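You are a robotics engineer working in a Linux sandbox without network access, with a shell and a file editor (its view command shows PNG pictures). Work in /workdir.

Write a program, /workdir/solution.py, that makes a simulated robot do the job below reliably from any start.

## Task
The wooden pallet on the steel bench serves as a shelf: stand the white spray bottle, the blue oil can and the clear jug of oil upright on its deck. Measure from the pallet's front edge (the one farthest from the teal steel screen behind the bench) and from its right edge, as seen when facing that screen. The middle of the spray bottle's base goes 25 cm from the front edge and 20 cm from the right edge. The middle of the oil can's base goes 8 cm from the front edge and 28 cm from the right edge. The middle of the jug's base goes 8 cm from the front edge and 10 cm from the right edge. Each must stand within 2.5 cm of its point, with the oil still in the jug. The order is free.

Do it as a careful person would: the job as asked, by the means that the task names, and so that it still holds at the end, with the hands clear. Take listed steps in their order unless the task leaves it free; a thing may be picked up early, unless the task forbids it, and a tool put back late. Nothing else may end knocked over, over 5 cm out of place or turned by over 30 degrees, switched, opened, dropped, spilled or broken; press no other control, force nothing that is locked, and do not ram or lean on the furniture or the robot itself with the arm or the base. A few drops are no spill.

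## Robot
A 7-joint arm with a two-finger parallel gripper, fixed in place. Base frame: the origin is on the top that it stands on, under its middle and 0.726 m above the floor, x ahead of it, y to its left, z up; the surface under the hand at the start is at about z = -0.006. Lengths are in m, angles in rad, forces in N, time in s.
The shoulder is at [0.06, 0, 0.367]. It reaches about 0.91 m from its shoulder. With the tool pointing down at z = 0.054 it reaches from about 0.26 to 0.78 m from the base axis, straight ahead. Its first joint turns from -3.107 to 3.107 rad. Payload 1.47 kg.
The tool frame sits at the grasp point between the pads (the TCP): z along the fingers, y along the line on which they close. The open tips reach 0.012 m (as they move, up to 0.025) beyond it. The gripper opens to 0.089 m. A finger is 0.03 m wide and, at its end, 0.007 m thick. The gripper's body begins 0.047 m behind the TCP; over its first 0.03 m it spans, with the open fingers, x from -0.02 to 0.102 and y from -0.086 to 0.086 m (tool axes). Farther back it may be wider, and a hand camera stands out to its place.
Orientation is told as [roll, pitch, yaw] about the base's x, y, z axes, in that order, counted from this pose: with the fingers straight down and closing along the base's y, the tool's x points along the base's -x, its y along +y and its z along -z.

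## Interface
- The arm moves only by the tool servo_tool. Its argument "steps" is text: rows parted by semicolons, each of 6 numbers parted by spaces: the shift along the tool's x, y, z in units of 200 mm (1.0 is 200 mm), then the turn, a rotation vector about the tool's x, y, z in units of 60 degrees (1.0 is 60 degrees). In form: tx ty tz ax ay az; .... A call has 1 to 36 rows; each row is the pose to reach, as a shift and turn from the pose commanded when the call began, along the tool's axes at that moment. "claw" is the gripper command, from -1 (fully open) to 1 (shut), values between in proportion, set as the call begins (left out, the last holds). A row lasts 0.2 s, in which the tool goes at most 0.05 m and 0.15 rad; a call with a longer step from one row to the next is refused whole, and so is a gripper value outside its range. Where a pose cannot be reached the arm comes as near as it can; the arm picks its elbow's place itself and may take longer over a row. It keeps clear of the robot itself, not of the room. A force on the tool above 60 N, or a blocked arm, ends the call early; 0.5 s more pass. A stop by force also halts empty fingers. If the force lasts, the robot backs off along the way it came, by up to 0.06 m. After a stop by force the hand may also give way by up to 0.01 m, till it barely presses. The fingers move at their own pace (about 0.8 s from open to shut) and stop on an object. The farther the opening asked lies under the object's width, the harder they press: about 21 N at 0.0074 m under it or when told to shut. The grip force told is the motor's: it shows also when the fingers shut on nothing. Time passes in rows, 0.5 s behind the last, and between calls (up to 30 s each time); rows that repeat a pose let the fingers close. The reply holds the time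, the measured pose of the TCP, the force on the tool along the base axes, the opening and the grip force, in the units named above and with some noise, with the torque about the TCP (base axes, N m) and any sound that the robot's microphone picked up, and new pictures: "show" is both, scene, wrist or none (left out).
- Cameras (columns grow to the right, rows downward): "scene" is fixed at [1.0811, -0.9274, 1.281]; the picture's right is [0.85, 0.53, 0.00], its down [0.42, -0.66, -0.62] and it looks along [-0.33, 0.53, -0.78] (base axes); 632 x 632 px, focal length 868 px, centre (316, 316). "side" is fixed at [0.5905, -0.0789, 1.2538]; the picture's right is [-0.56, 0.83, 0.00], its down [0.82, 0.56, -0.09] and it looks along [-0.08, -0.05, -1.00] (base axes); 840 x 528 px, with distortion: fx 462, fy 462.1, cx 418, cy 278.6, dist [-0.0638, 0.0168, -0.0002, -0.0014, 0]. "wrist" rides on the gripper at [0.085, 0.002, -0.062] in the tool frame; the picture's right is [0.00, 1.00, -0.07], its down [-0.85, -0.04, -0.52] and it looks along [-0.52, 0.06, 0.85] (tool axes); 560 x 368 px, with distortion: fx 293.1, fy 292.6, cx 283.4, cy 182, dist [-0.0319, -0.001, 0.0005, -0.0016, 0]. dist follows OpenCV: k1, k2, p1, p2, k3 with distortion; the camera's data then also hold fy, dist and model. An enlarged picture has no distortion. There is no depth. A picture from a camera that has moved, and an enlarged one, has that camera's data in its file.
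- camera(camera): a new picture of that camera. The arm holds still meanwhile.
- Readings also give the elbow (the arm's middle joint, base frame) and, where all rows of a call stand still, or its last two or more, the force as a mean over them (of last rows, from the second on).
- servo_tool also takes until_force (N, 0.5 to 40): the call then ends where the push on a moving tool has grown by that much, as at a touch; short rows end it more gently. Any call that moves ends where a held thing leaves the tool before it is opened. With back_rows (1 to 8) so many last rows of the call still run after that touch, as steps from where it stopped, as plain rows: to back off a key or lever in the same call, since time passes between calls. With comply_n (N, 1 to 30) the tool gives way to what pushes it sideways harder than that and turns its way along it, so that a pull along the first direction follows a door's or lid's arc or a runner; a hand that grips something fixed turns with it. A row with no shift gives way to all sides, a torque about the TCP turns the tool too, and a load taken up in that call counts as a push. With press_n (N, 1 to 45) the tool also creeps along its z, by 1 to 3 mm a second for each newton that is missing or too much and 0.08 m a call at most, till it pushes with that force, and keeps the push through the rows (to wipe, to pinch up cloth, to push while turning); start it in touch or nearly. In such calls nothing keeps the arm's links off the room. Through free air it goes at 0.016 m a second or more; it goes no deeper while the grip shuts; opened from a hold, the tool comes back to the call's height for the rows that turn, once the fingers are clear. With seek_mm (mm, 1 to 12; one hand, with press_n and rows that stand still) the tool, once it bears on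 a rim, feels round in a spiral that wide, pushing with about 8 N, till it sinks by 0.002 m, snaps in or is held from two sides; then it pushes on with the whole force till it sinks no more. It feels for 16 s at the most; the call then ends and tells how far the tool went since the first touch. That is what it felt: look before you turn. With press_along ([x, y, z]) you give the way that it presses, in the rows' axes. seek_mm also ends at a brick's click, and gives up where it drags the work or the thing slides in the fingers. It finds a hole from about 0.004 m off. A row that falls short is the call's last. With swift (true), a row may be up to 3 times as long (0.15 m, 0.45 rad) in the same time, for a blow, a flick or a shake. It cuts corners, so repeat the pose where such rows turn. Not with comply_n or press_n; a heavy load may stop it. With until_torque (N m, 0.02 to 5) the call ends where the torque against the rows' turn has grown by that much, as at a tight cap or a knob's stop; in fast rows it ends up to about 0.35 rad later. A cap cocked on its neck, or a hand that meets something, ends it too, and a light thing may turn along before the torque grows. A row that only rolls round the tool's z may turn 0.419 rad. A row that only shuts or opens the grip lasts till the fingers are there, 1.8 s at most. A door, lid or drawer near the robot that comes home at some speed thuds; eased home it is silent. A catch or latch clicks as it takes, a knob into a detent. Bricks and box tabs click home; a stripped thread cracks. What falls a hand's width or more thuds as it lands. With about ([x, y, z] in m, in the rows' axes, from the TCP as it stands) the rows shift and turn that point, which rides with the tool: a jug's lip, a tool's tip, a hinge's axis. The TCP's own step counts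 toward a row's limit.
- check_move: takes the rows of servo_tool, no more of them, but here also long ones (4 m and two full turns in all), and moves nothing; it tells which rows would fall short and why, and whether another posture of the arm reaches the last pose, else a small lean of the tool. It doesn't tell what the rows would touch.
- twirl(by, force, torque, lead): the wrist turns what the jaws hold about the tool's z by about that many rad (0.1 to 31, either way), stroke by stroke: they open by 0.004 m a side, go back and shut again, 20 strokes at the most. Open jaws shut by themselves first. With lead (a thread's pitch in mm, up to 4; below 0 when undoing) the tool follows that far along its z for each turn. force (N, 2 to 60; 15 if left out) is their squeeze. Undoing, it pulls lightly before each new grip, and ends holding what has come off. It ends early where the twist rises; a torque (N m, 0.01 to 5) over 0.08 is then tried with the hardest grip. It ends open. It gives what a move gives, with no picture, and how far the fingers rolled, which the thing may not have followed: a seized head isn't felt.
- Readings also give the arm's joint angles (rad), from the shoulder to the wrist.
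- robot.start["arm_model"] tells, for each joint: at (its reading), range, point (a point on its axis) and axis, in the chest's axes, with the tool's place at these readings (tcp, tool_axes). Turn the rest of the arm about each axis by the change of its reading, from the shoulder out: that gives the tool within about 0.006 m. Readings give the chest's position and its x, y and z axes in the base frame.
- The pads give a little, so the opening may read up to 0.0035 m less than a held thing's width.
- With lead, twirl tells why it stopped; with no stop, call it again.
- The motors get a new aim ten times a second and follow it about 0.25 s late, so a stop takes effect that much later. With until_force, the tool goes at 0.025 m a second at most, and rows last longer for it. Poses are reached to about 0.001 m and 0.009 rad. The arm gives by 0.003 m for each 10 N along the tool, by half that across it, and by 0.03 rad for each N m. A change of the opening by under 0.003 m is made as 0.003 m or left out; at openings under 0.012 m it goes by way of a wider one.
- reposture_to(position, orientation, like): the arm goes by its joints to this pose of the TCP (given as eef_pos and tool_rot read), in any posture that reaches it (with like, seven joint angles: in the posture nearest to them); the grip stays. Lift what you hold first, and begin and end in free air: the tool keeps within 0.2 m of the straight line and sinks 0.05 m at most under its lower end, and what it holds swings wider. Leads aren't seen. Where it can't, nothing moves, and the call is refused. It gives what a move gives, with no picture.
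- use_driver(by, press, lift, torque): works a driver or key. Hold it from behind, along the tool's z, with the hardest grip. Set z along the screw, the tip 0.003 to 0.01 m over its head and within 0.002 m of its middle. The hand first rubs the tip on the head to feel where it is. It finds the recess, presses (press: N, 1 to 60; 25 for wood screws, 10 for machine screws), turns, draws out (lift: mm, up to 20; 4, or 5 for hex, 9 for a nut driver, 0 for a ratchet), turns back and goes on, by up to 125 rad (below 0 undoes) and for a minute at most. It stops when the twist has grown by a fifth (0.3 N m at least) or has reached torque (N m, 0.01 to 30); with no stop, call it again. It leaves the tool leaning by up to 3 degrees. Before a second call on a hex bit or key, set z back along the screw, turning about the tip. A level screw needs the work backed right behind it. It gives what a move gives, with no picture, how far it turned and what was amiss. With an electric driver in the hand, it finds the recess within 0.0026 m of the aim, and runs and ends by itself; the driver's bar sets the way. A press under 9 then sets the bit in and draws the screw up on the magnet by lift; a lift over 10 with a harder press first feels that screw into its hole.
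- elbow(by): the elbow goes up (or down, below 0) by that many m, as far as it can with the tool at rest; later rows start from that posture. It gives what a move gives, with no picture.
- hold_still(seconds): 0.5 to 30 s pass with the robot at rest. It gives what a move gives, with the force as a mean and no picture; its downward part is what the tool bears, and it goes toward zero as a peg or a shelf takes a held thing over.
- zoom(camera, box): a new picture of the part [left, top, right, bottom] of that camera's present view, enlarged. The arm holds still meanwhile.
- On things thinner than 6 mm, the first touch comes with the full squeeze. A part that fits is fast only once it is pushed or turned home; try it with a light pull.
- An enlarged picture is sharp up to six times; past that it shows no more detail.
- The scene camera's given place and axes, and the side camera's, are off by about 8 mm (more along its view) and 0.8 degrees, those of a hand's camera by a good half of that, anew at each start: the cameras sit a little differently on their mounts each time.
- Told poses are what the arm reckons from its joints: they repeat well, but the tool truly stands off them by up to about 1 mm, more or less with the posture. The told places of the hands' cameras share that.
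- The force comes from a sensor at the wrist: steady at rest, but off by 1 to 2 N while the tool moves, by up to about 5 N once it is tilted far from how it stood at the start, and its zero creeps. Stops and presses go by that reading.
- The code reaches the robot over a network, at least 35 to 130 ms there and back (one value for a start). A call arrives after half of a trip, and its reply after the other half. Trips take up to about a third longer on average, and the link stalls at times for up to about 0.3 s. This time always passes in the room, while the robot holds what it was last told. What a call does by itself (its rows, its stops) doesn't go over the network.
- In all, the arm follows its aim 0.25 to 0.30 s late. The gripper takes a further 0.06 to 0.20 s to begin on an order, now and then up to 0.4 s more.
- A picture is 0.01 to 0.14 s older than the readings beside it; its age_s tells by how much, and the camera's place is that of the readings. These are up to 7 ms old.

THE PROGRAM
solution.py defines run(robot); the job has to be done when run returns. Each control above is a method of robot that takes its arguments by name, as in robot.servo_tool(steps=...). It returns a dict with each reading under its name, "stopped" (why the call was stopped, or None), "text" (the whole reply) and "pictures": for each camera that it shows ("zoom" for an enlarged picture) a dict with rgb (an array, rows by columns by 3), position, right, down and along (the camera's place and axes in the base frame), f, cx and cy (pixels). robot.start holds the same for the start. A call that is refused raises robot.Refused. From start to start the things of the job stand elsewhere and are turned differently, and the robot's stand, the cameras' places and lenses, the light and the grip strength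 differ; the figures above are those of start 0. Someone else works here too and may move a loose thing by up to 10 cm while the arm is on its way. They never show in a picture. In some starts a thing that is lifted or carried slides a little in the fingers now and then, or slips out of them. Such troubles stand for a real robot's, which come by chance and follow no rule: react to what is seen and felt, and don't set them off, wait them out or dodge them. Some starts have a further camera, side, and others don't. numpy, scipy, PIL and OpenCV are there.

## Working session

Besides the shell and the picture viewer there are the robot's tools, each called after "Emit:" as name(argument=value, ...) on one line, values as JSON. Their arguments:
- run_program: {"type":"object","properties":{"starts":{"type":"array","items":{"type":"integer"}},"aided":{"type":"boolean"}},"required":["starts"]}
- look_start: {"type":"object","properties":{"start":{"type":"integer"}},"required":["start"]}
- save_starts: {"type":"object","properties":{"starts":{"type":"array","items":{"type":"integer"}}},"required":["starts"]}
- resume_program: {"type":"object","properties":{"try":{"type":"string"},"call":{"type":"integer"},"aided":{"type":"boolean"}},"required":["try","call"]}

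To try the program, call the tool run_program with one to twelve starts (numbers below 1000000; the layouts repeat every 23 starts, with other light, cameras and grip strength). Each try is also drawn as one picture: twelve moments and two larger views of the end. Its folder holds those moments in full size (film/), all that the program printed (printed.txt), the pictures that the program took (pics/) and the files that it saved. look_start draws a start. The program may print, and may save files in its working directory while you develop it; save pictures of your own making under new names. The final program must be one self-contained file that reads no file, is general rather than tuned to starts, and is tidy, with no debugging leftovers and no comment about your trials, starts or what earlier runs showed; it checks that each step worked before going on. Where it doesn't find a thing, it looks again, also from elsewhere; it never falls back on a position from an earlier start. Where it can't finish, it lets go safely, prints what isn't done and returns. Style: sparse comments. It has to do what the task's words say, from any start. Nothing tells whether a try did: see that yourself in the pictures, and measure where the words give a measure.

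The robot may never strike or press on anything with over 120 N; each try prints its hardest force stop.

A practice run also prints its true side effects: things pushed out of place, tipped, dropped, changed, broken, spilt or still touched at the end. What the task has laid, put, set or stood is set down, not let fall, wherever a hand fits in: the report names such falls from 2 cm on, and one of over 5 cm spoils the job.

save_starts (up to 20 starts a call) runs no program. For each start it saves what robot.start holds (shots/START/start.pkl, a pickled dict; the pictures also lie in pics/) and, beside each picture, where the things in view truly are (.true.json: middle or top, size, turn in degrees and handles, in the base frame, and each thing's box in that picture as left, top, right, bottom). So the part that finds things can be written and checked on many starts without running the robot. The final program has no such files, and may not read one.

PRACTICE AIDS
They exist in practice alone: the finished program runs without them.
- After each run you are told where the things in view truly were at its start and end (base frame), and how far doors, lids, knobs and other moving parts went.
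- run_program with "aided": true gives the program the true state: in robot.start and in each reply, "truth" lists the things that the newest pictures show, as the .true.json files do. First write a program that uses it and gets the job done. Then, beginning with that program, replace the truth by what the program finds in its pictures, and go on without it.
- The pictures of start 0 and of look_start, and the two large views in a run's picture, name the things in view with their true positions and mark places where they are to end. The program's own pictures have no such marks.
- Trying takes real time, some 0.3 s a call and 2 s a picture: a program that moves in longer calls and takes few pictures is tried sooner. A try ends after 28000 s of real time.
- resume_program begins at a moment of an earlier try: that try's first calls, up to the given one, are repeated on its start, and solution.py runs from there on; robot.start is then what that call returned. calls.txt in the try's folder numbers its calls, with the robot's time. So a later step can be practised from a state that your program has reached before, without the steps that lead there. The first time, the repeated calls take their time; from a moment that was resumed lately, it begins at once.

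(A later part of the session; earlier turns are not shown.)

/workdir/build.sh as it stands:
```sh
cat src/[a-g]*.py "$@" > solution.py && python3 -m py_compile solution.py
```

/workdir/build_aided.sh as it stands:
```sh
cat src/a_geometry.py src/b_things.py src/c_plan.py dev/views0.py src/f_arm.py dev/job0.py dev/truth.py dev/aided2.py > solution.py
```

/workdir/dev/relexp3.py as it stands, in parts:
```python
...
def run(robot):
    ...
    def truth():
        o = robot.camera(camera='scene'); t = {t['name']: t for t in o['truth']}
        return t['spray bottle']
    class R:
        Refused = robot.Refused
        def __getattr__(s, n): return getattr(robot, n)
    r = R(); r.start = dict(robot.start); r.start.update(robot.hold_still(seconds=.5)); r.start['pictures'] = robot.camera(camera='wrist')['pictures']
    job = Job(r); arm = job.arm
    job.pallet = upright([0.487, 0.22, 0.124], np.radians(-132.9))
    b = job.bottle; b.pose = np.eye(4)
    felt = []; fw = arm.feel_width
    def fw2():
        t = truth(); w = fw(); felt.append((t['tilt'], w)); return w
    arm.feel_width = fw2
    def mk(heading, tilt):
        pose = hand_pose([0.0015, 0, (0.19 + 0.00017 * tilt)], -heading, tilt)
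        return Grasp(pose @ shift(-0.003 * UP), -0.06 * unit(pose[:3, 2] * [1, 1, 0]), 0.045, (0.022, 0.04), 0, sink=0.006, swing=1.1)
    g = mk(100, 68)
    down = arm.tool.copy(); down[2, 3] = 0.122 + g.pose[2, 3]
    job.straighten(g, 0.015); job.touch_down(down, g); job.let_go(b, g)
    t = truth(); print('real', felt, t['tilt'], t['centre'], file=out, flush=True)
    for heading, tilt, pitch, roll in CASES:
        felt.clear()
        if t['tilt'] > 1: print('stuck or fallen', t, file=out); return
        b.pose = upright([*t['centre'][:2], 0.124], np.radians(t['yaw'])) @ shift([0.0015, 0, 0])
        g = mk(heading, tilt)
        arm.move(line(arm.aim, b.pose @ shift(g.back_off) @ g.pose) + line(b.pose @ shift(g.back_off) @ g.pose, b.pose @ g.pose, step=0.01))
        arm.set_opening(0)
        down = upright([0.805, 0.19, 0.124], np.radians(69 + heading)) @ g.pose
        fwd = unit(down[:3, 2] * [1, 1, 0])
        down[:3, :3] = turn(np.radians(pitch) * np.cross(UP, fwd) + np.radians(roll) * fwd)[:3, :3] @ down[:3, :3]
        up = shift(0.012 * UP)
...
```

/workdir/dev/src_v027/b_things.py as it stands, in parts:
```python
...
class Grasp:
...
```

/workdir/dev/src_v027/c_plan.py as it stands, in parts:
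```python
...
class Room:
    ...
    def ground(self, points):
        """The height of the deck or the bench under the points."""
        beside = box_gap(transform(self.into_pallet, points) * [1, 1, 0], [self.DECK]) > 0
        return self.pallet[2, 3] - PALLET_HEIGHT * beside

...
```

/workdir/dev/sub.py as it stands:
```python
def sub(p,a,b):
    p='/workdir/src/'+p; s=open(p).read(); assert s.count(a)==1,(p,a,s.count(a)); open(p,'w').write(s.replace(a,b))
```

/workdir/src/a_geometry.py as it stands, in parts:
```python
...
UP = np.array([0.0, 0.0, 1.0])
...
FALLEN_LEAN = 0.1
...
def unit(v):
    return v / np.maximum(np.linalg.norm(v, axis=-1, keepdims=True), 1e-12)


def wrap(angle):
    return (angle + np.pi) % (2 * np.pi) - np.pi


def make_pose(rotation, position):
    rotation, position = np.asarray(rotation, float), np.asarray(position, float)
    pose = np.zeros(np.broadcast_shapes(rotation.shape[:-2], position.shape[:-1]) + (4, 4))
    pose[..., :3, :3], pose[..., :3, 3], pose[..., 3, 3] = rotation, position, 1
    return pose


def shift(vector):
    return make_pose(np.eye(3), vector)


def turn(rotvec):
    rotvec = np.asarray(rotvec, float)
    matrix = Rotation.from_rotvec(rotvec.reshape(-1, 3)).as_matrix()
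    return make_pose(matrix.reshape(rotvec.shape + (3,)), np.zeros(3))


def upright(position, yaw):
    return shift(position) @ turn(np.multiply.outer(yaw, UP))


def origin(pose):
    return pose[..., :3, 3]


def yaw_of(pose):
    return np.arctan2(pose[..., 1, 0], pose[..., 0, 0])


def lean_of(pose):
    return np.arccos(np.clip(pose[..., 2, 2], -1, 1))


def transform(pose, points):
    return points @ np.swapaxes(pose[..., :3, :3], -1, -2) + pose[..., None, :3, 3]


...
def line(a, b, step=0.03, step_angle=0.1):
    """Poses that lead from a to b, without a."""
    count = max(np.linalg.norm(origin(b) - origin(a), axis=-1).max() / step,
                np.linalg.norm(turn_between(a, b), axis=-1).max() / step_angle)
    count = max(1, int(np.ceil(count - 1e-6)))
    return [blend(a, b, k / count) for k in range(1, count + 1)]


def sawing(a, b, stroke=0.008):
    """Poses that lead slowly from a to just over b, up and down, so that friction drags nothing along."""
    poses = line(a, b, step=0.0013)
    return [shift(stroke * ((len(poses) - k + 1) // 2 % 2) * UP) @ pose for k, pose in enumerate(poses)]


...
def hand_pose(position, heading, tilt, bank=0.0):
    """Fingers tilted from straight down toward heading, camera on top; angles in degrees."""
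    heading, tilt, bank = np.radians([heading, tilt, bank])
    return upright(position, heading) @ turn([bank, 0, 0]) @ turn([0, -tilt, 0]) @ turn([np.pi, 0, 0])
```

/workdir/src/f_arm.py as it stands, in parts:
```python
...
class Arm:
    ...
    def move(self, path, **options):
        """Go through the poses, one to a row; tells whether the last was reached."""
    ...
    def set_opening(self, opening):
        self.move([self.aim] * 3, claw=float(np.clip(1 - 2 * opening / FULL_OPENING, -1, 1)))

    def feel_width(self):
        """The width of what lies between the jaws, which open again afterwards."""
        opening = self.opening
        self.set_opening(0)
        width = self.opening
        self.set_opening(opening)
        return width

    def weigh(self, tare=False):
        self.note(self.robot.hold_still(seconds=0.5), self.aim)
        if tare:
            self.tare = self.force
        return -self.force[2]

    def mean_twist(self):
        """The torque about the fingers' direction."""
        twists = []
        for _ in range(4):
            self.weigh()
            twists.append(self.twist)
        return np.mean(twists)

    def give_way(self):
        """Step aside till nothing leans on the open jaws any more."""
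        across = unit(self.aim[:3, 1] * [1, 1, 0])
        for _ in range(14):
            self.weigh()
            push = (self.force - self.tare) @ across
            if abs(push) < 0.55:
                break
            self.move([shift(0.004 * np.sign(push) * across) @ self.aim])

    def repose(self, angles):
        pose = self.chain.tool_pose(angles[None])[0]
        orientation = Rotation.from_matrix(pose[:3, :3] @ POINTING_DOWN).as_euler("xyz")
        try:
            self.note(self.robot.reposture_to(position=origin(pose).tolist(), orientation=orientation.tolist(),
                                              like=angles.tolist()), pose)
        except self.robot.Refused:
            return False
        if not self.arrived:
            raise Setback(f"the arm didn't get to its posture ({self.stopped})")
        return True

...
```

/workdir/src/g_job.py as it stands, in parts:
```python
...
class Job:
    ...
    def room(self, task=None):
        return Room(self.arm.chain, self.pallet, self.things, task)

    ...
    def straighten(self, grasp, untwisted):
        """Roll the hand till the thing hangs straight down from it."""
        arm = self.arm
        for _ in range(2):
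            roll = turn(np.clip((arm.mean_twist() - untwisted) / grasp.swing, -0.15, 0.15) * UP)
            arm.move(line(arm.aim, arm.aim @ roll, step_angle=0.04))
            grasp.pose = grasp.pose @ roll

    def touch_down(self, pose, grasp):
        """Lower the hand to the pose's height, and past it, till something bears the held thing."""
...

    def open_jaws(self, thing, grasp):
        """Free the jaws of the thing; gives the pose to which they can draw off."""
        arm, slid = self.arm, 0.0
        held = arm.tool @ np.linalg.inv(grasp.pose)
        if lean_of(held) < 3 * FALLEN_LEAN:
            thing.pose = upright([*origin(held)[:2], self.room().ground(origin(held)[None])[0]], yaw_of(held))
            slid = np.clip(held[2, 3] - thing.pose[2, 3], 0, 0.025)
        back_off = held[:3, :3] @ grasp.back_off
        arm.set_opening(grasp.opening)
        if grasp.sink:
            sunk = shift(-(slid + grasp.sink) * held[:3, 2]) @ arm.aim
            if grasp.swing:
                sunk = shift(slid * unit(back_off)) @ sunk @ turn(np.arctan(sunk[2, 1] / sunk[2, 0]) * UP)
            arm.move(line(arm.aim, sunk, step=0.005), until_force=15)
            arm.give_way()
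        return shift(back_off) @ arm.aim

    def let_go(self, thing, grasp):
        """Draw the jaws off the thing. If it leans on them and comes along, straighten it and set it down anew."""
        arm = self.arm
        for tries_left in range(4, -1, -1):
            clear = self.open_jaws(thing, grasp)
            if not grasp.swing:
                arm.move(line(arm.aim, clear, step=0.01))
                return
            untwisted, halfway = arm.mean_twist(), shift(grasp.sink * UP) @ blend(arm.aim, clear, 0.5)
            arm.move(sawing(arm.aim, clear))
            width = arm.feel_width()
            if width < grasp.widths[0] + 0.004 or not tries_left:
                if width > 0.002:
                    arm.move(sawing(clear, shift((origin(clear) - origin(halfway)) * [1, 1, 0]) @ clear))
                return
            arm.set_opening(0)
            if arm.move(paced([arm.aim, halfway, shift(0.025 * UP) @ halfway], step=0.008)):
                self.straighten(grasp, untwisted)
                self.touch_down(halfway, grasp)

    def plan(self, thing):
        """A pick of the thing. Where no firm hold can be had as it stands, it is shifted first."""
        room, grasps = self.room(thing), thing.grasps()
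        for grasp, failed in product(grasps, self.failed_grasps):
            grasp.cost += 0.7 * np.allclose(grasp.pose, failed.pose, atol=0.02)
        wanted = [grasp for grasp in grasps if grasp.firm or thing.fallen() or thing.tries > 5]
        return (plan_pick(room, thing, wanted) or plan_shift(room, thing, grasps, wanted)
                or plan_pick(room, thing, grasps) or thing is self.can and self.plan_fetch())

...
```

Emit:
resume_program(try="027_start2322", call=51, aided=true)

```text
start 2322: the program ran to its end; ended at 1244 s after 761 calls; force stops 0; side effects: spray is still touched; picture: runs/032_start2322/film.png
truly, at the start (base frame, m): spray bottle middle [0.2, 0.364, 0.129], turned -137.0 degrees; front of the pallet top [0.769, 0.252, 0.124], turned -133.0 degrees; oil can middle [0.495, 0.559, 0.086], turned -37.0 degrees; oil jug middle [0.349, 0.171, 0.067], turned -139.0 degrees; spray bottle trigger middle [0.227, 0.389, 0.22], turned to -0.0 degrees (shut 0.0, open 20.0); steel sleeve middle [0.457, 0.055, 0.064], turned 76.0 degrees; steel sleeve middle [0.472, 0.031, 0.07], turned 23.0 degrees
truly, at the end (base frame, m): spray bottle middle [0.822, 0.105, 0.263], turned 164.0 degrees; front of the pallet top [0.769, 0.252, 0.124], turned -133.0 degrees; oil can middle [0.495, 0.559, 0.086], turned -37.0 degrees; oil jug middle [0.349, 0.171, 0.067], turned -139.0 degrees; spray bottle trigger middle [0.857, 0.109, 0.354], turned to -0.0 degrees (shut 0.0, open 20.0); flat cardboard box middle [0.982, -0.011, 0.254], turned -131.0 degrees; empty carton middle [0.986, 0.041, 0.182], turned -121.0 degrees; lined carton right flap middle [0.921, 0.366, 0.231], turned to 256.0 degrees (shut 0.0,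 open 256.0); steel sleeve middle [0.659, -0.028, 0.036], turned -104.0 degrees; steel sleeve middle [0.595, -0.009, 0.065], turned -103.0 degrees; steel sleeve middle [0.604, 0.012, 0.035], turned -5.0 degrees; steel sleeve middle [0.637, 0.01, 0.012], turned -14.0 degrees; steel sleeve middle [0.599, -0.038, 0.049], turned 19.0 degrees; steel sleeve middle [0.606, -0.015, 0.035], turned -1.0 degrees; steel sleeve middle [0.615, -0.08, 0.06], turned -30.0 degrees; steel sleeve middle [0.547, 0.023, 0.06], turned 2.0 degrees
truly, parts that move: spray bottle trigger turns from 0 (shut) to 20 (open) degrees: -0 at the start, -0 to -0 on the way, -0 at the end; lined carton right flap turns from 0 (shut) to 256 (open) degrees: 256 at the start, 256 to 256 on the way, 256 at the end; small carton near flap turns from 0 (shut) to 172 (open) degrees: 172 at the start, 172 to 172 on the way, 172 at the end
```

```bash
cd /workdir && cat runs/032_start2322/notes.txt
```

```text
real [(0, 0.0)] 0 [0.81, 0.172, 0.259]
100 68 -8 4 | down 9 [(0, 0.0)] after 0 [0.803, 0.222, 0.259]
100 68 7 3 | down 8 [(0, 0.0)] after 0 [0.78, 0.172, 0.259]
100 68 7 -4 | down 8 [(0, 0.0)] after 0 [0.803, 0.165, 0.259]
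100 68 10 0 | down 10 [(0, 0.0272), (0, 0.0)] after 0 [0.795, 0.167, 0.259]
100 68 3 10 | down 10 [(0, 0.0)] after 0 [0.77, 0.193, 0.259]
100 68 3 -10 | down 11 [(0, 0.0)] after 0 [0.836, 0.168, 0.259]
85 88 -8 4 | down 0 [(0, 0.0)] after 0 [0.836, 0.168, 0.259]
85 88 7 3 | down 0 [(0, 0.0)] after 0 [0.836, 0.168, 0.259]
85 88 7 -4 | down 0 [(0, 0.0)] after 0 [0.834, 0.167, 0.259]
85 88 10 0 | down 10 [(0, 0.0319), (0, 0.0)] after 0 [0.793, 0.159, 0.259]
85 88 3 10 | down 9 [(0, 0.0)] after 0 [0.776, 0.181, 0.259]
85 88 3 -10 | down 11 [(0, 0.0)] after 0 [0.836, 0.166, 0.259]
115 78 -8 4 | down 9 [(0, 0.0)] after 0 [0.803, 0.222, 0.259]
115 78 7 3 | down 7 [(0, 0.03), (0, 0.0)] after 0 [0.802, 0.147, 0.259]
115 78 7 -4 | down 8 [(0, 0.0329), (0, 0.0)] after 0 [0.8, 0.153, 0.259]
115 78 10 0 | down 10 [(3, 0.0329), (6, 0.0325), (0, 0.0)] after 0 [0.747, 0.116, 0.259]
115 78 3 10 | down 10 [(0, 0.0)] after 0 [0.77, 0.192, 0.259]
115 78 3 -10 | down 10 [(9, 0.0207)] after 9 [0.822, 0.105, 0.263]
stuck or fallen {'name': 'spray bottle', 'centre': [0.822, 0.105, 0.263], 'size': [0.111, 0.058, 0.27], 'yaw': 164.0, 'tilt': 9, 'foot_top_z': [0.123, 0.403]}
```

```bash
cd /workdir && sed -i 's/sink=0.006, swing/sink=0.002, swing/' src/b_things.py dev/relexp3.py && sed -i 's/stroke=0.008/stroke=0.007/' src/a_geometry.py && sed -i 's/^CASES.*/CASES = [(h, t, p, r) for h, t in ((115, 78), (100, 68), (130, 78), (100, 55)) for p, r in ((7, 3), (7, -4), (10, 0), (3, -8), (3, 8))]/' dev/relexp3.py && sh build.sh dev/relexp3.py
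```

```text
(no output)
```

Emit:
resume_program(try="027_start2322", call=51, aided=true)

```text
start 2322: the program ran to its end; ended at 242 s after 76 calls; force stops 0; side effects: spray tipped; picture: runs/033_start2322/film.png
truly, at the start (base frame, m): spray bottle middle [0.2, 0.364, 0.129], turned -137.0 degrees; front of the pallet top [0.769, 0.252, 0.124], turned -133.0 degrees; oil can middle [0.495, 0.559, 0.086], turned -37.0 degrees; oil jug middle [0.349, 0.171, 0.067], turned -139.0 degrees; spray bottle trigger middle [0.227, 0.389, 0.22], turned to -0.0 degrees (shut 0.0, open 20.0); steel sleeve middle [0.457, 0.055, 0.064], turned 76.0 degrees; steel sleeve middle [0.472, 0.031, 0.07], turned 23.0 degrees
truly, at the end (base frame, m): spray bottle middle [0.655, 0.278, 0.152], turned -128.0 degrees; front of the pallet top [0.769, 0.252, 0.124], turned -133.0 degrees; oil can middle [0.495, 0.559, 0.086], turned -37.0 degrees; oil jug middle [0.349, 0.171, 0.067], turned -139.0 degrees; flat cardboard box middle [0.982, -0.011, 0.254], turned -131.0 degrees; empty carton middle [0.986, 0.042, 0.182], turned -121.0 degrees; steel sleeve middle [0.595, -0.009, 0.065], turned -103.0 degrees; steel sleeve middle [0.659, -0.028, 0.036], turned -104.0 degrees; steel sleeve middle [0.604, 0.012, 0.035], turned -5.0 degrees; steel sleeve middle [0.599, -0.038, 0.049], turned 19.0 degrees; steel sleeve middle [0.547, 0.022, 0.06], turned 2.0 degrees; steel sleeve middle [0.536, -0.001, 0.075], turned -79.0 degrees; steel sleeve middle [0.606, -0.015, 0.035], turned -1.0 degrees; steel sleeve middle [0.615, -0.08, 0.06], turned -30.0 degrees; steel sleeve middle [0.567, -0.032, 0.06], turned -98.0 degrees; steel sleeve middle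 [0.637, 0.01, 0.012], turned -14.0 degrees
truly, parts that move: spray bottle trigger turns from 0 (shut) to 20 (open) degrees: -0 at the start, -0 to -0 on the way, -0 at the end; lined carton right flap turns from 0 (shut) to 256 (open) degrees: 256 at the start, 256 to 256 on the way, 256 at the end
```

```bash
cd /workdir && cat runs/033_start2322/notes.txt
```

```text
real [(0, 0.0)] 0 [0.807, 0.171, 0.259]
115 78 7 3 | down 7 [(0, 0.0289), (91, 0.0)] after 91 [0.655, 0.278, 0.152]
stuck or fallen {'name': 'spray bottle', 'centre': [0.655, 0.278, 0.152], 'size': [0.111, 0.058, 0.27], 'yaw': -128.0, 'tilt': 91, 'foot_top_z': [0.119, 0.184]}
```

```bash
cd /workdir && python3 - <<'E'
exec(open('dev/sub.py').read())
s=open('src/g_job.py').read()
a=s.index('    def open_jaws'); b=s.index('    def plan(self')
s=s[:a]+'''    def open_jaws(self, thing, grasp):
        """Free the jaws of the thing; gives the shift by which they can draw off."""
        arm, slid = self.arm, 0.0
        held = arm.tool @ np.linalg.inv(grasp.pose)
        if lean_of(held) < 3 * FALLEN_LEAN:
            thing.pose = upright([*origin(held)[:2], self.room().ground(origin(held)[None])[0]], yaw_of(held))
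            slid = np.clip(held[2, 3] - thing.pose[2, 3], 0, 0.025)
        back_off = held[:3, :3] @ grasp.back_off
        arm.set_opening(grasp.opening)
        if grasp.sink:
            sunk = shift(-(slid + grasp.sink) * held[:3, 2]) @ arm.aim
            if grasp.swing:
                sunk = shift(slid * unit(back_off)) @ sunk @ turn(np.arctan(sunk[2, 1] / sunk[2, 0]) * UP)
            arm.move(line(arm.aim, sunk, step=0.005), until_force=15)
            arm.give_way()
        return back_off

    def let_go(self, thing, grasp):
        """Draw the jaws off the thing. If it leans on them and comes along, straighten it and set it down anew."""
        arm = self.arm
        for tries_left in range(3, -1, -1):
            back_off = self.open_jaws(thing, grasp)
            if not grasp.swing:
                arm.move(line(arm.aim, shift(back_off) @ arm.aim, step=0.01))
                return
            untwisted = arm.mean_twist()
            if arm.work_free(back_off) or not tries_left:
                return
            rest = shift(-back_off / 2) @ arm.aim
            arm.move(line(arm.aim, rest, step=0.005))
            arm.set_opening(0)
            if arm.move(line(arm.aim, shift(0.025 * UP) @ rest, step=0.008)):
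                self.straighten(grasp, untwisted)
                self.touch_down(rest, grasp)

'''+s[b:]
open('src/g_job.py','w').write(s)
s=open('src/f_arm.py').read()
a=s.index('    def feel_width'); b=s.index('    def weigh')
s=s[:a]+s[b:]
s=s.replace('''    def repose(''','''    def work_free(self, back_off):
        """Work the open jaws back till they shut on nothing; tells whether they did."""
        opening = self.opening
        for share in (1, 0.35, 0.2):
            self.move(sawing(self.aim, shift(share * back_off) @ self.aim))
            self.set_opening(0)
            if self.opening < 0.002:
                return True
            self.set_opening(opening)
        return False

    def repose(''')
open('src/f_arm.py','w').write(s)
sub('a_geometry.py','''from a to just over b, up and down,''','''from a to b, up and down all the way,''')
sub('a_geometry.py','(len(poses) - k + 1) // 2 % 2','(len(poses) - k - 1) // 2 % 2')
s=open('dev/relexp3.py').read()
s=s.replace('''    felt = []; fw = arm.feel_width
    def fw2():
        t = truth(); w = fw(); felt.append((t['tilt'], w)); return w
    arm.feel_width = fw2
''','''    felt = []; so = arm.set_opening
    import sys
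    def so2(o):
        if o == 0 and sys._getframe(1).f_code.co_name == 'work_free':
            t = truth(); so(o); felt.append((t['tilt'], arm.opening))
        else: so(o)
    arm.set_opening = so2
''').replace("        felt.clear()\n","        felt.clear(); arm.set_opening(0.045)\n")
open('dev/relexp3.py','w').write(s)
E
sh build.sh dev/relexp3.py
```

```text
(no output)
```

Emit:
resume_program(try="027_start2322", call=51, aided=true)

```text
start 2322: the program ran to its end; ended at 360 s after 153 calls; force stops 0; side effects: spray tipped; picture: runs/034_start2322/film.png
truly, at the start (base frame, m): spray bottle middle [0.2, 0.364, 0.129], turned -137.0 degrees; front of the pallet top [0.769, 0.252, 0.124], turned -133.0 degrees; oil can middle [0.495, 0.559, 0.086], turned -37.0 degrees; oil jug middle [0.349, 0.171, 0.067], turned -139.0 degrees; spray bottle trigger middle [0.227, 0.389, 0.22], turned to -0.0 degrees (shut 0.0, open 20.0); steel sleeve middle [0.457, 0.055, 0.064], turned 76.0 degrees; steel sleeve middle [0.472, 0.031, 0.07], turned 23.0 degrees
truly, at the end (base frame, m): spray bottle middle [0.843, 0.268, 0.153], turned 139.0 degrees; front of the pallet top [0.769, 0.252, 0.124], turned -133.0 degrees; oil can middle [0.495, 0.559, 0.086], turned -37.0 degrees; oil jug middle [0.349, 0.171, 0.067], turned -139.0 degrees; flat cardboard box middle [0.982, -0.011, 0.254], turned -131.0 degrees; empty carton middle [0.986, 0.042, 0.182], turned -121.0 degrees; spray bottle trigger middle [0.93, 0.312, 0.156], turned to -0.0 degrees (shut 0.0, open 20.0); lined carton right flap middle [0.928, 0.375, 0.23], turned to 268.0 degrees (shut 0.0, open 256.0); steel sleeve middle [0.595, -0.009, 0.065], turned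 -103.0 degrees; steel sleeve middle [0.659, -0.028, 0.036], turned -104.0 degrees; steel sleeve middle [0.604, 0.012, 0.035], turned -5.0 degrees; steel sleeve middle [0.637, 0.01, 0.012], turned -14.0 degrees; steel sleeve middle [0.547, 0.023, 0.06], turned 2.0 degrees; steel sleeve middle [0.606, -0.015, 0.035], turned -1.0 degrees; steel sleeve middle [0.599, -0.038, 0.049], turned 19.0 degrees; steel sleeve middle [0.536, -0.001, 0.075], turned -80.0 degrees
truly, parts that move: spray bottle trigger turns from 0 (shut) to 20 (open) degrees: -0 at the start, -0 to -0 on the way, -0 at the end; lined carton right flap turns from 0 (shut) to 256 (open) degrees: 256 at the start, 256 to 268 on the way, 268 at the end
```

```bash
cd /workdir && cat runs/034_start2322/notes.txt
```

```text
real [(0, 0.0)] 0 [0.809, 0.171, 0.259]
115 78 7 3 | down 7 [(0, 0.0308), (0, 0.0)] after 0 [0.779, 0.164, 0.259]
115 78 7 -4 | down 11 [(8, 0.0333), (6, 0.0329), (6, 0.0325), (0, 0.0188), (4, 0.0)] after 0 [0.71, 0.088, 0.259]
115 78 10 0 | down 18 [(91, 0.0)] after 91 [0.843, 0.268, 0.153]
stuck or fallen {'name': 'spray bottle', 'centre': [0.843, 0.268, 0.153], 'size': [0.111, 0.058, 0.27], 'yaw': 139.0, 'tilt': 91, 'foot_top_z': [0.115, 0.19]}
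```

```bash
cd /workdir && cat > dev/relexp4.py <<'E'

np.set_printoptions(precision=1, suppress=True, linewidth=170)
def run(robot):
    out = open('notes.txt', 'w')
    def truth():
        o = robot.camera(camera='wrist'); t = {t['name']: t for t in o['truth']}
        if 'spray bottle trigger' not in t or 'spray bottle' not in t:
            o = robot.camera(camera='scene'); t = {t['name']: t for t in o['truth']}
        b, g = t['spray bottle'], t.get('spray bottle trigger')
        if not g: return None
        y = -unit(np.array(g['axis'])); d = np.array(g['pivot']) - b['centre']; d = unit(d - (d @ y) * y)
        z = (turn(y * np.arctan2(0.033, 0.113))[:3, :3] @ d); x = np.cross(y, z)
        P = make_pose(np.c_[x, y, z], g['pivot']) @ shift([0.035, 0, -0.248])
        return P
    class R:
        Refused = robot.Refused
        def __getattr__(s, n): return getattr(robot, n)
    r = R(); r.start = dict(robot.start); r.start.update(robot.hold_still(seconds=.5)); r.start['pictures'] = robot.camera(camera='wrist')['pictures']
    job = Job(r); arm = job.arm
    job.pallet = upright([0.487, 0.22, 0.124], np.radians(-132.9))
    b = job.bottle; b.pose = np.eye(4)
    def show(tag):
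        arm.weigh(); P = truth()
        if P is None: print(tag, 'unseen', file=out); return
        f = unit(arm.tool[:3, 2] * [1, 1, 0]); H = np.array([f, np.cross(f, UP), UP])
        c = transform(P, np.array([[0, 0, 0.214]]))[0]
        print('%-8s pitch/roll' % tag, np.degrees(H @ P[:3, 2])[:2], 'head %.0f' % np.degrees(wrap(yaw_of(P) - np.arctan2(f[1], f[0]))), 'collar', (H @ (c - origin(arm.tool)) * 1e3).round(), 'base', (H @ (origin(P) - [0.805, 0.19, 0.124]) * 1e3).round(), 'F', H @ (arm.force - ZERO[0]), file=out, flush=True)
    def mk(heading, tilt):
        pose = hand_pose([0.0015, 0, (0.19 + 0.00017 * tilt)], -heading, tilt)
        return Grasp(pose @ shift(-0.003 * UP), -0.06 * unit(pose[:3, 2] * [1, 1, 0]), 0.045, (0.022, 0.04), 0, sink=0.002, swing=1.1)
    ZERO = [0]
    for heading, tilt, pitch, roll in CASES:
        arm.set_opening(0.045); arm.weigh(); ZERO[0] = arm.force
        P = truth()
        if P is None or lean_of(P) > 0.04: print('stuck or fallen', file=out); return
        print('==', heading, tilt, pitch, roll, file=out)
        b.pose = upright([*origin(P)[:2], 0.124], yaw_of(P))
        g = mk(heading, tilt)
        arm.move(line(arm.aim, b.pose @ shift(g.back_off) @ g.pose)); arm.move(line(arm.aim, b.pose @ g.pose, step=0.01))
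        arm.set_opening(0); show('grip')
        down = upright([0.805, 0.19, 0.124], np.radians(60 + heading)) @ g.pose
        fwd = unit(down[:3, 2] * [1, 1, 0])
        down[:3, :3] = turn(np.radians(pitch) * np.cross(UP, fwd) + np.radians(roll) * fwd)[:3, :3] @ down[:3, :3]
        up = shift(0.02 * UP)
        arm.move(line(arm.aim, up @ arm.aim)); arm.move(line(arm.aim, up @ down, step=0.01, step_angle=0.05))
        g.pose = np.linalg.inv(upright([0.805, 0.19, 0.124], np.radians(60 + heading))) @ down
        job.touch_down(down, g); show('down')
        release(job, arm, b, g, show)
def release(job, arm, b, g, show):
    gw = arm.give_way; arm.give_way = lambda: show('sunk')
    back = job.open_jaws(b, g); arm.give_way = gw
    gw(); show('gave')
    for k in range(8):
        arm.move(sawing(arm.aim, shift(back / 4) @ arm.aim)); show('saw')
CASES = [(115, 78, 7, -4), (115, 78, 7, 4), (100, 68, 7, -4)]
E
sh build.sh dev/relexp4.py
```

```text
(no output)
```

Emit:
resume_program(try="029_start2322", call=262, aided=true)

```text
start 2322: the program ran to its end; ended at 414 s after 109 calls; force stops 0; side effects: spray trigger is still touched; picture: runs/035_start2322/film.png
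truly, at the start (base frame, m): spray bottle middle [0.2, 0.364, 0.129], turned -137.0 degrees; front of the pallet top [0.769, 0.252, 0.124], turned -133.0 degrees; oil can middle [0.495, 0.559, 0.086], turned -37.0 degrees; oil jug middle [0.349, 0.171, 0.067], turned -139.0 degrees; spray bottle trigger middle [0.227, 0.389, 0.22], turned to -0.0 degrees (shut 0.0, open 20.0); steel sleeve middle [0.457, 0.055, 0.064], turned 76.0 degrees; steel sleeve middle [0.472, 0.031, 0.07], turned 23.0 degrees
truly, at the end (base frame, m): spray bottle middle [0.715, 0.085, 0.263], turned 163.0 degrees; front of the pallet top [0.769, 0.252, 0.124], turned -133.0 degrees; oil can middle [0.495, 0.559, 0.086], turned -37.0 degrees; oil jug middle [0.349, 0.171, 0.067], turned -139.0 degrees; spray bottle trigger middle [0.757, 0.065, 0.348], turned to -0.0 degrees (shut 0.0, open 20.0); flat cardboard box middle [0.982, -0.011, 0.254], turned -131.0 degrees; steel sleeve middle [0.595, -0.009, 0.065], turned -103.0 degrees; empty carton middle [0.986, 0.042, 0.182], turned -121.0 degrees; steel sleeve middle [0.659, -0.028, 0.036], turned -104.0 degrees; steel sleeve middle [0.604, 0.012, 0.035], turned -5.0 degrees; steel sleeve middle [0.547, 0.022, 0.06], turned 2.0 degrees; steel sleeve middle [0.536, -0.001, 0.075], turned -79.0 degrees; steel sleeve middle [0.599, -0.038, 0.049], turned 19.0 degrees; steel sleeve middle [0.606, -0.015, 0.035], turned -1.0 degrees; steel sleeve middle [0.567, -0.032, 0.06], turned -98.0 degrees; steel sleeve middle [0.615, -0.08, 0.06], turned -30.0 degrees
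truly, parts that move: spray bottle trigger turns from 0 (shut) to 20 (open) degrees: -0 at the start, -0 to -0 on the way, -0 at the end; lined carton right flap turns from 0 (shut) to 256 (open) degrees: 256 at the start, 256 to 256 on the way, 256 at the end
```

```bash
cd /workdir && cat runs/035_start2322/notes.txt
```

```text
== 115 78 7 -4
grip     pitch/roll [-0.1 -0.3] head 115 collar [ 3. -0.  9.] base [ 1. 12. -0.] F [-0.6  1.8  0.6]
down     pitch/roll [ 6.2 -4.3] head 116 collar [ 4. -1.  9.] base [-22.  13.   2.] F [ 0.2 -0.1 -3.7]
sunk     pitch/roll [ 2.7 -2.3] head 116 collar [-8.  7. 15.] base [-23.  14.   2.] F [-0.4  0.6  0.7]
gave     pitch/roll [ 2.7 -1. ] head 116 collar [-9.  7. 14.] base [-24.  12.   1.] F [-0.7  0.   0.6]
saw      pitch/roll [1.  0.7] head 118 collar [-7.  6. 14.] base [-31.   5.   1.] F [-1.2 -1.3  1.7]
saw      pitch/roll [-0.2  0.8] head 123 collar [-3.  2. 13.] base [-37.   2.   0.] F [-0.5 -1.3  0.3]
saw      pitch/roll [0. 0.] head 124 collar [10. -2. 13.] base [-40.   2.   0.] F [-0.2 -0.1  0.2]
saw      pitch/roll [0.  0.1] head 126 collar [23. -4. 13.] base [-42.  -0.   0.] F [-0.  -0.   0.2]
saw      pitch/roll [0.  0.1] head 126 collar [38. -5. 13.] base [-42.  -0.   0.] F [-0.   0.   0.4]
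saw      pitch/roll [0.  0.1] head 126 collar [52. -5. 12.] base [-42.  -0.   0.] F [-0.2  0.1  0.1]
saw      pitch/roll [0.  0.1] head 126 collar [67. -5. 12.] base [-42.  -0.   0.] F [-0.1  0.1  0.3]
saw      pitch/roll [0.  0.1] head 126 collar [83. -5. 12.] base [-42.  -0.   0.] F [-0.1  0.1  0.3]
== 115 78 7 4
grip     pitch/roll [-0.2 -0.5] head 115 collar [ 4.  0. 11.] base [-40.  -8.   1.] F [-0.3  1.5  0.8]
down     pitch/roll [7.1 3.4] head 113 collar [ 5.  1. 10.] base [-25. -13.   5.] F [-0.1 -0.3 -4.1]
sunk     pitch/roll [4.7 3.8] head 113 collar [ 1.  2. 17.] base [-24. -13.   5.] F [-0.7 -1.3  0. ]
gave     pitch/roll [ 1.7 -0.3] head 112 collar [-10.   6.  16.] base [-24. -14.   1.] F [-0.7 -0.4 -1.6]
saw      pitch/roll [0.1 4.5] head 107 collar [-12.   3.  16.] base [-35. -35.   3.] F [-0.1 -1.6  0.9]
saw      pitch/roll [-1.1  4.7] head 105 collar [-12.   3.  16.] base [-46. -37.   3.] F [-0.2 -1.5  1.2]
saw      pitch/roll [-1.6  5.5] head 104 collar [-13.   3.  16.] base [-60. -39.   4.] F [-0.2 -1.5  0.9]
saw      pitch/roll [-1.6  5.6] head 103 collar [-13.   3.  17.] base [-74. -41.   4.] F [-0.3 -1.5  1. ]
saw      pitch/roll [-2.2  6. ] head 103 collar [-14.   3.  16.] base [-88. -43.   5.] F [-0.4 -1.4  1.1]
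saw      pitch/roll [-0.9  6.7] head 102 collar [-14.   3.  15.] base [-108.  -46.    5.] F [-0.1 -1.3  0.7]
saw      pitch/roll [-2.6  7.1] head 102 collar [-14.   3.  15.] base [-116.  -47.    5.] F [ 0.2 -1.3  0.8]
saw      pitch/roll [-3.2  7.5] head 102 collar [-13.   3.  17.] base [-129.  -48.    6.] F [ 0.1 -1.2  0.6]
stuck or fallen
```

```bash
cd /workdir && cat > dev/disp.py <<'E'
import glob,re,sys,numpy as np
def vec(s): return np.array([float(x) for x in re.split('[, ]+',s.strip()) if x])
for f in sorted(glob.glob('runs/%s/notes.txt'%sys.argv[1])):
    L=open(f).read().split('\n'); st=None
    for l in L:
        if 'plan spray' in l and 'cost' in l:
            v=re.findall(r'\[([^\]]*)\]',l); st=dict(g=vec(v[0]),d=vec(v[1]),td=[],lg=[],w=[],aside='ASIDE' in l)
        elif st and 'carry spray' in l and 'servo' in l: st['w'].append(float(l.split(' w ')[1].split()[0]))
        elif st and 'touch_down servo' in l: st['td'].append(vec(re.findall(r'\[([^\]]*)\]',l)[0]))
        elif st and 'let_go spray' in l and 'servo' in l: st['lg'].append(vec(re.findall(r'\[([^\]]*)\]',l)[0]))
        elif st and 'search spray' in l and st['td'] and ' at ' in l:
            p=vec(re.findall(r'\[([^\]]*)\]',l)[0]); t=st['td'][0]
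            lg=np.array(st['lg']); dd=np.diff(lg[:,:2],axis=0); k=np.argmax(np.linalg.norm(dd,axis=1)); fw=-dd[k]/np.linalg.norm(dd[k])
            e=(p-t)[:2]; slid=(t[2]-p[2]-st['g'][2])*1e3
            if st['g'][2]<.22 and not st['aside'] and (slid>2.5 or np.linalg.norm(e)>.008):
                print(f.split('/')[1],'tilt %.0f head %.0f'%(np.degrees(np.arccos(-st['d'][2])),np.degrees(np.arctan2(st['d'][1],st['d'][0]))),'slid %.0f'%slid,'w',st['w'][:2],'along %.0f right %.0f'%(e@fw*1e3-3,e@[fw[1],-fw[0]]*1e3),'ntd',len(st['td']),'nlg',len(lg), l.split('lean')[1][:3], l[-6:])
            st=None
E
python3 dev/disp.py '02[0-7]*'
```

```text
020_start1014 tilt 78 head -85 slid 14 w [0.0324, 0.032] along -26 right -4 ntd 1 nlg 5  0  q 0.84
020_start1014 tilt 88 head -115 slid 15 w [0.0324, 0.0324] along 10 right 5 ntd 2 nlg 13  0  q 0.81
020_start1014 tilt 88 head -130 slid 15 w [0.0324, 0.0324] along -27 right -0 ntd 1 nlg 5  0  q 0.91
020_start1014 tilt 88 head -130 slid 17 w [0.0324, 0.0324] along -9 right 2 ntd 2 nlg 25  0  q 0.87
022_start1025 tilt 88 head 100 slid 6 w [0.032, 0.032] along 0 right 0 ntd 1 nlg 6  0  q 0.89
022_start1029 tilt 88 head 115 slid 12 w [0.032, 0.0339] along -27 right -4 ntd 1 nlg 5  0  q 0.96
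022_start1041 tilt 88 head 100 slid 7 w [0.032, 0.032] along -0 right 1 ntd 1 nlg 6  0  q 0.92
026_start2306 tilt 88 head 100 slid 10 w [0.032, 0.032] along -17 right 1 ntd 1 nlg 6  0  q 0.89
026_start2307 tilt 78 head -100 slid 4 w [0.032, 0.032] along 0 right -1 ntd 1 nlg 5  0  q 0.96
026_start2308 tilt 78 head -100 slid 6 w [0.032, 0.032] along 1 right -1 ntd 1 nlg 6  0  q 0.86
026_start2309 tilt 88 head -100 slid 9 w [0.032, 0.032] along -14 right -2 ntd 1 nlg 6  0  q 0.95
026_start2310 tilt 88 head -100 slid 10 w [0.0319, 0.0319] along -17 right -2 ntd 1 nlg 6  0  q 0.94
027_start2307 tilt 78 head -100 slid 4 w [0.032, 0.032] along 1 right -1 ntd 1 nlg 5  0  q 0.96
027_start2313 tilt 88 head 100 slid 5 w [0.0319, 0.0319] along -2 right -0 ntd 1 nlg 5  0  q 0.92
027_start2316 tilt 78 head -115 slid 6 w [0.032, 0.032] along -12 right 5 ntd 1 nlg 5  0  q 0.96
027_start2319 tilt 88 head 115 slid 9 w [0.0321, 0.0321] along -19 right 0 ntd 1 nlg 19  0  q 0.92
027_start2320 tilt 88 head 100 slid 13 w [0.032, 0.0345] along -16 right 1 ntd 1 nlg 6  0  q 0.94
027_start2322 tilt 68 head -100 slid 13 w [0.0319, 0.0348] along -74 right 7 ntd 4 nlg 23  0  q 0.22
```

```bash
cd /workdir && python3 - <<'E'
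exec(open('dev/sub.py').read())
sub('f_arm.py','''    def give_way(self):
        """Step aside till nothing leans on the open jaws any more."""
        across = unit(self.aim[:3, 1] * [1, 1, 0])
        for _ in range(14):
            self.weigh()
            push = (self.force - self.tare) @ across
            if abs(push) < 0.55:
                break
            self.move([shift(0.004 * np.sign(push) * across) @ self.aim])
''','''    def give_way(self, most_steps):
        """Step aside till nothing leans on the open jaws any more."""
        across, step = unit(self.aim[:3, 1] * [1, 1, 0]), 0.0
        for _ in range(most_steps):
            self.weigh()
            push = (self.force - self.tare) @ across
            if abs(push) < 0.55:
                break
            too_far = push * step < 0
            step = -step / 2 if too_far else 0.004 * np.sign(push)
            self.move([shift(step * across) @ self.aim])
            if too_far:
                break
''')
sub('g_job.py','arm.give_way()','arm.give_way(14)')
sub('g_job.py','sunk = shift(slid * unit(back_off)) @ sunk @ turn','sunk = sunk @ turn')
s=open('dev/relexp4.py').read()
s=s[:s.index('def release')].replace('pitch, roll in CASES','pitch, roll, amp in CASES').replace("pitch, roll, file","pitch, roll, amp, file").replace('g, show)','g, show, amp)').replace("arm.set_opening(0); show('grip')","arm.set_opening(0)").replace('sink=0.002','sink=0.004')+'''def release(job, arm, b, g, show, amp):
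    back = job.open_jaws(b, g); show('gave')
    for k in range(7):
        arm.move(sawing(arm.aim, shift(back / 5) @ arm.aim, amp) if amp else line(arm.aim, shift(back / 5) @ arm.aim, step=0.004)); arm.give_way(3)
        if k in (1, 4): show('back')
CASES = [(h, t, p, r, amp) for p in (-3, 3, 7) for h, t in ((115, 78), (100, 68)) for r in (4, -4) for amp in (0, 0.005)]
'''
open('dev/relexp4.py','w').write(s)
E
sh build.sh dev/relexp4.py
```

```text
(no output)
```

Emit:
resume_program(try="029_start2322", call=262, aided=true)

```text
start 2322: the program ran to its end; ended at 1551 s after 1043 calls; force stops 0; side effects: none; picture: runs/036_start2322/film.png
truly, at the start (base frame, m): spray bottle middle [0.2, 0.364, 0.129], turned -137.0 degrees; front of the pallet top [0.769, 0.252, 0.124], turned -133.0 degrees; oil can middle [0.495, 0.559, 0.086], turned -37.0 degrees; oil jug middle [0.349, 0.171, 0.067], turned -139.0 degrees; spray bottle trigger middle [0.227, 0.389, 0.22], turned to -0.0 degrees (shut 0.0, open 20.0); steel sleeve middle [0.457, 0.055, 0.064], turned 76.0 degrees; steel sleeve middle [0.472, 0.031, 0.07], turned 23.0 degrees
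truly, at the end (base frame, m): spray bottle middle [0.798, 0.164, 0.259], turned 152.0 degrees; front of the pallet top [0.769, 0.252, 0.124], turned -133.0 degrees; oil can middle [0.495, 0.559, 0.086], turned -37.0 degrees; oil jug middle [0.349, 0.171, 0.067], turned -139.0 degrees; spray bottle trigger middle [0.831, 0.147, 0.35], turned to -0.0 degrees (shut 0.0, open 20.0); flat cardboard box middle [0.982, -0.011, 0.254], turned -131.0 degrees; empty carton middle [0.986, 0.042, 0.182], turned -121.0 degrees; lined carton right flap middle [0.921, 0.366, 0.231], turned to 256.0 degrees (shut 0.0, open 256.0); steel sleeve middle [0.595, -0.009, 0.065], turned -103.0 degrees; steel sleeve middle [0.659, -0.028, 0.036], turned -104.0 degrees; steel sleeve middle [0.604, 0.012, 0.035], turned -5.0 degrees; steel sleeve middle [0.637, 0.01, 0.012], turned -14.0 degrees; steel sleeve middle [0.547, 0.022, 0.06], turned 2.0 degrees; steel sleeve middle [0.606, -0.015, 0.035], turned -1.0 degrees; steel sleeve middle [0.599, -0.038, 0.049], turned 19.0 degrees; steel sleeve middle [0.536, -0.001, 0.075], turned -79.0 degrees
truly, parts that move: spray bottle trigger turns from 0 (shut) to 20 (open) degrees: -0 at the start, -0 to -0 on the way, -0 at the end; lined carton right flap turns from 0 (shut) to 256 (open) degrees: 256 at the start, 256 to 256 on the way, 256 at the end; small carton near flap turns from 0 (shut) to 172 (open) degrees: 172 at the start, 172 to 172 on the way, 172 at the end
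```

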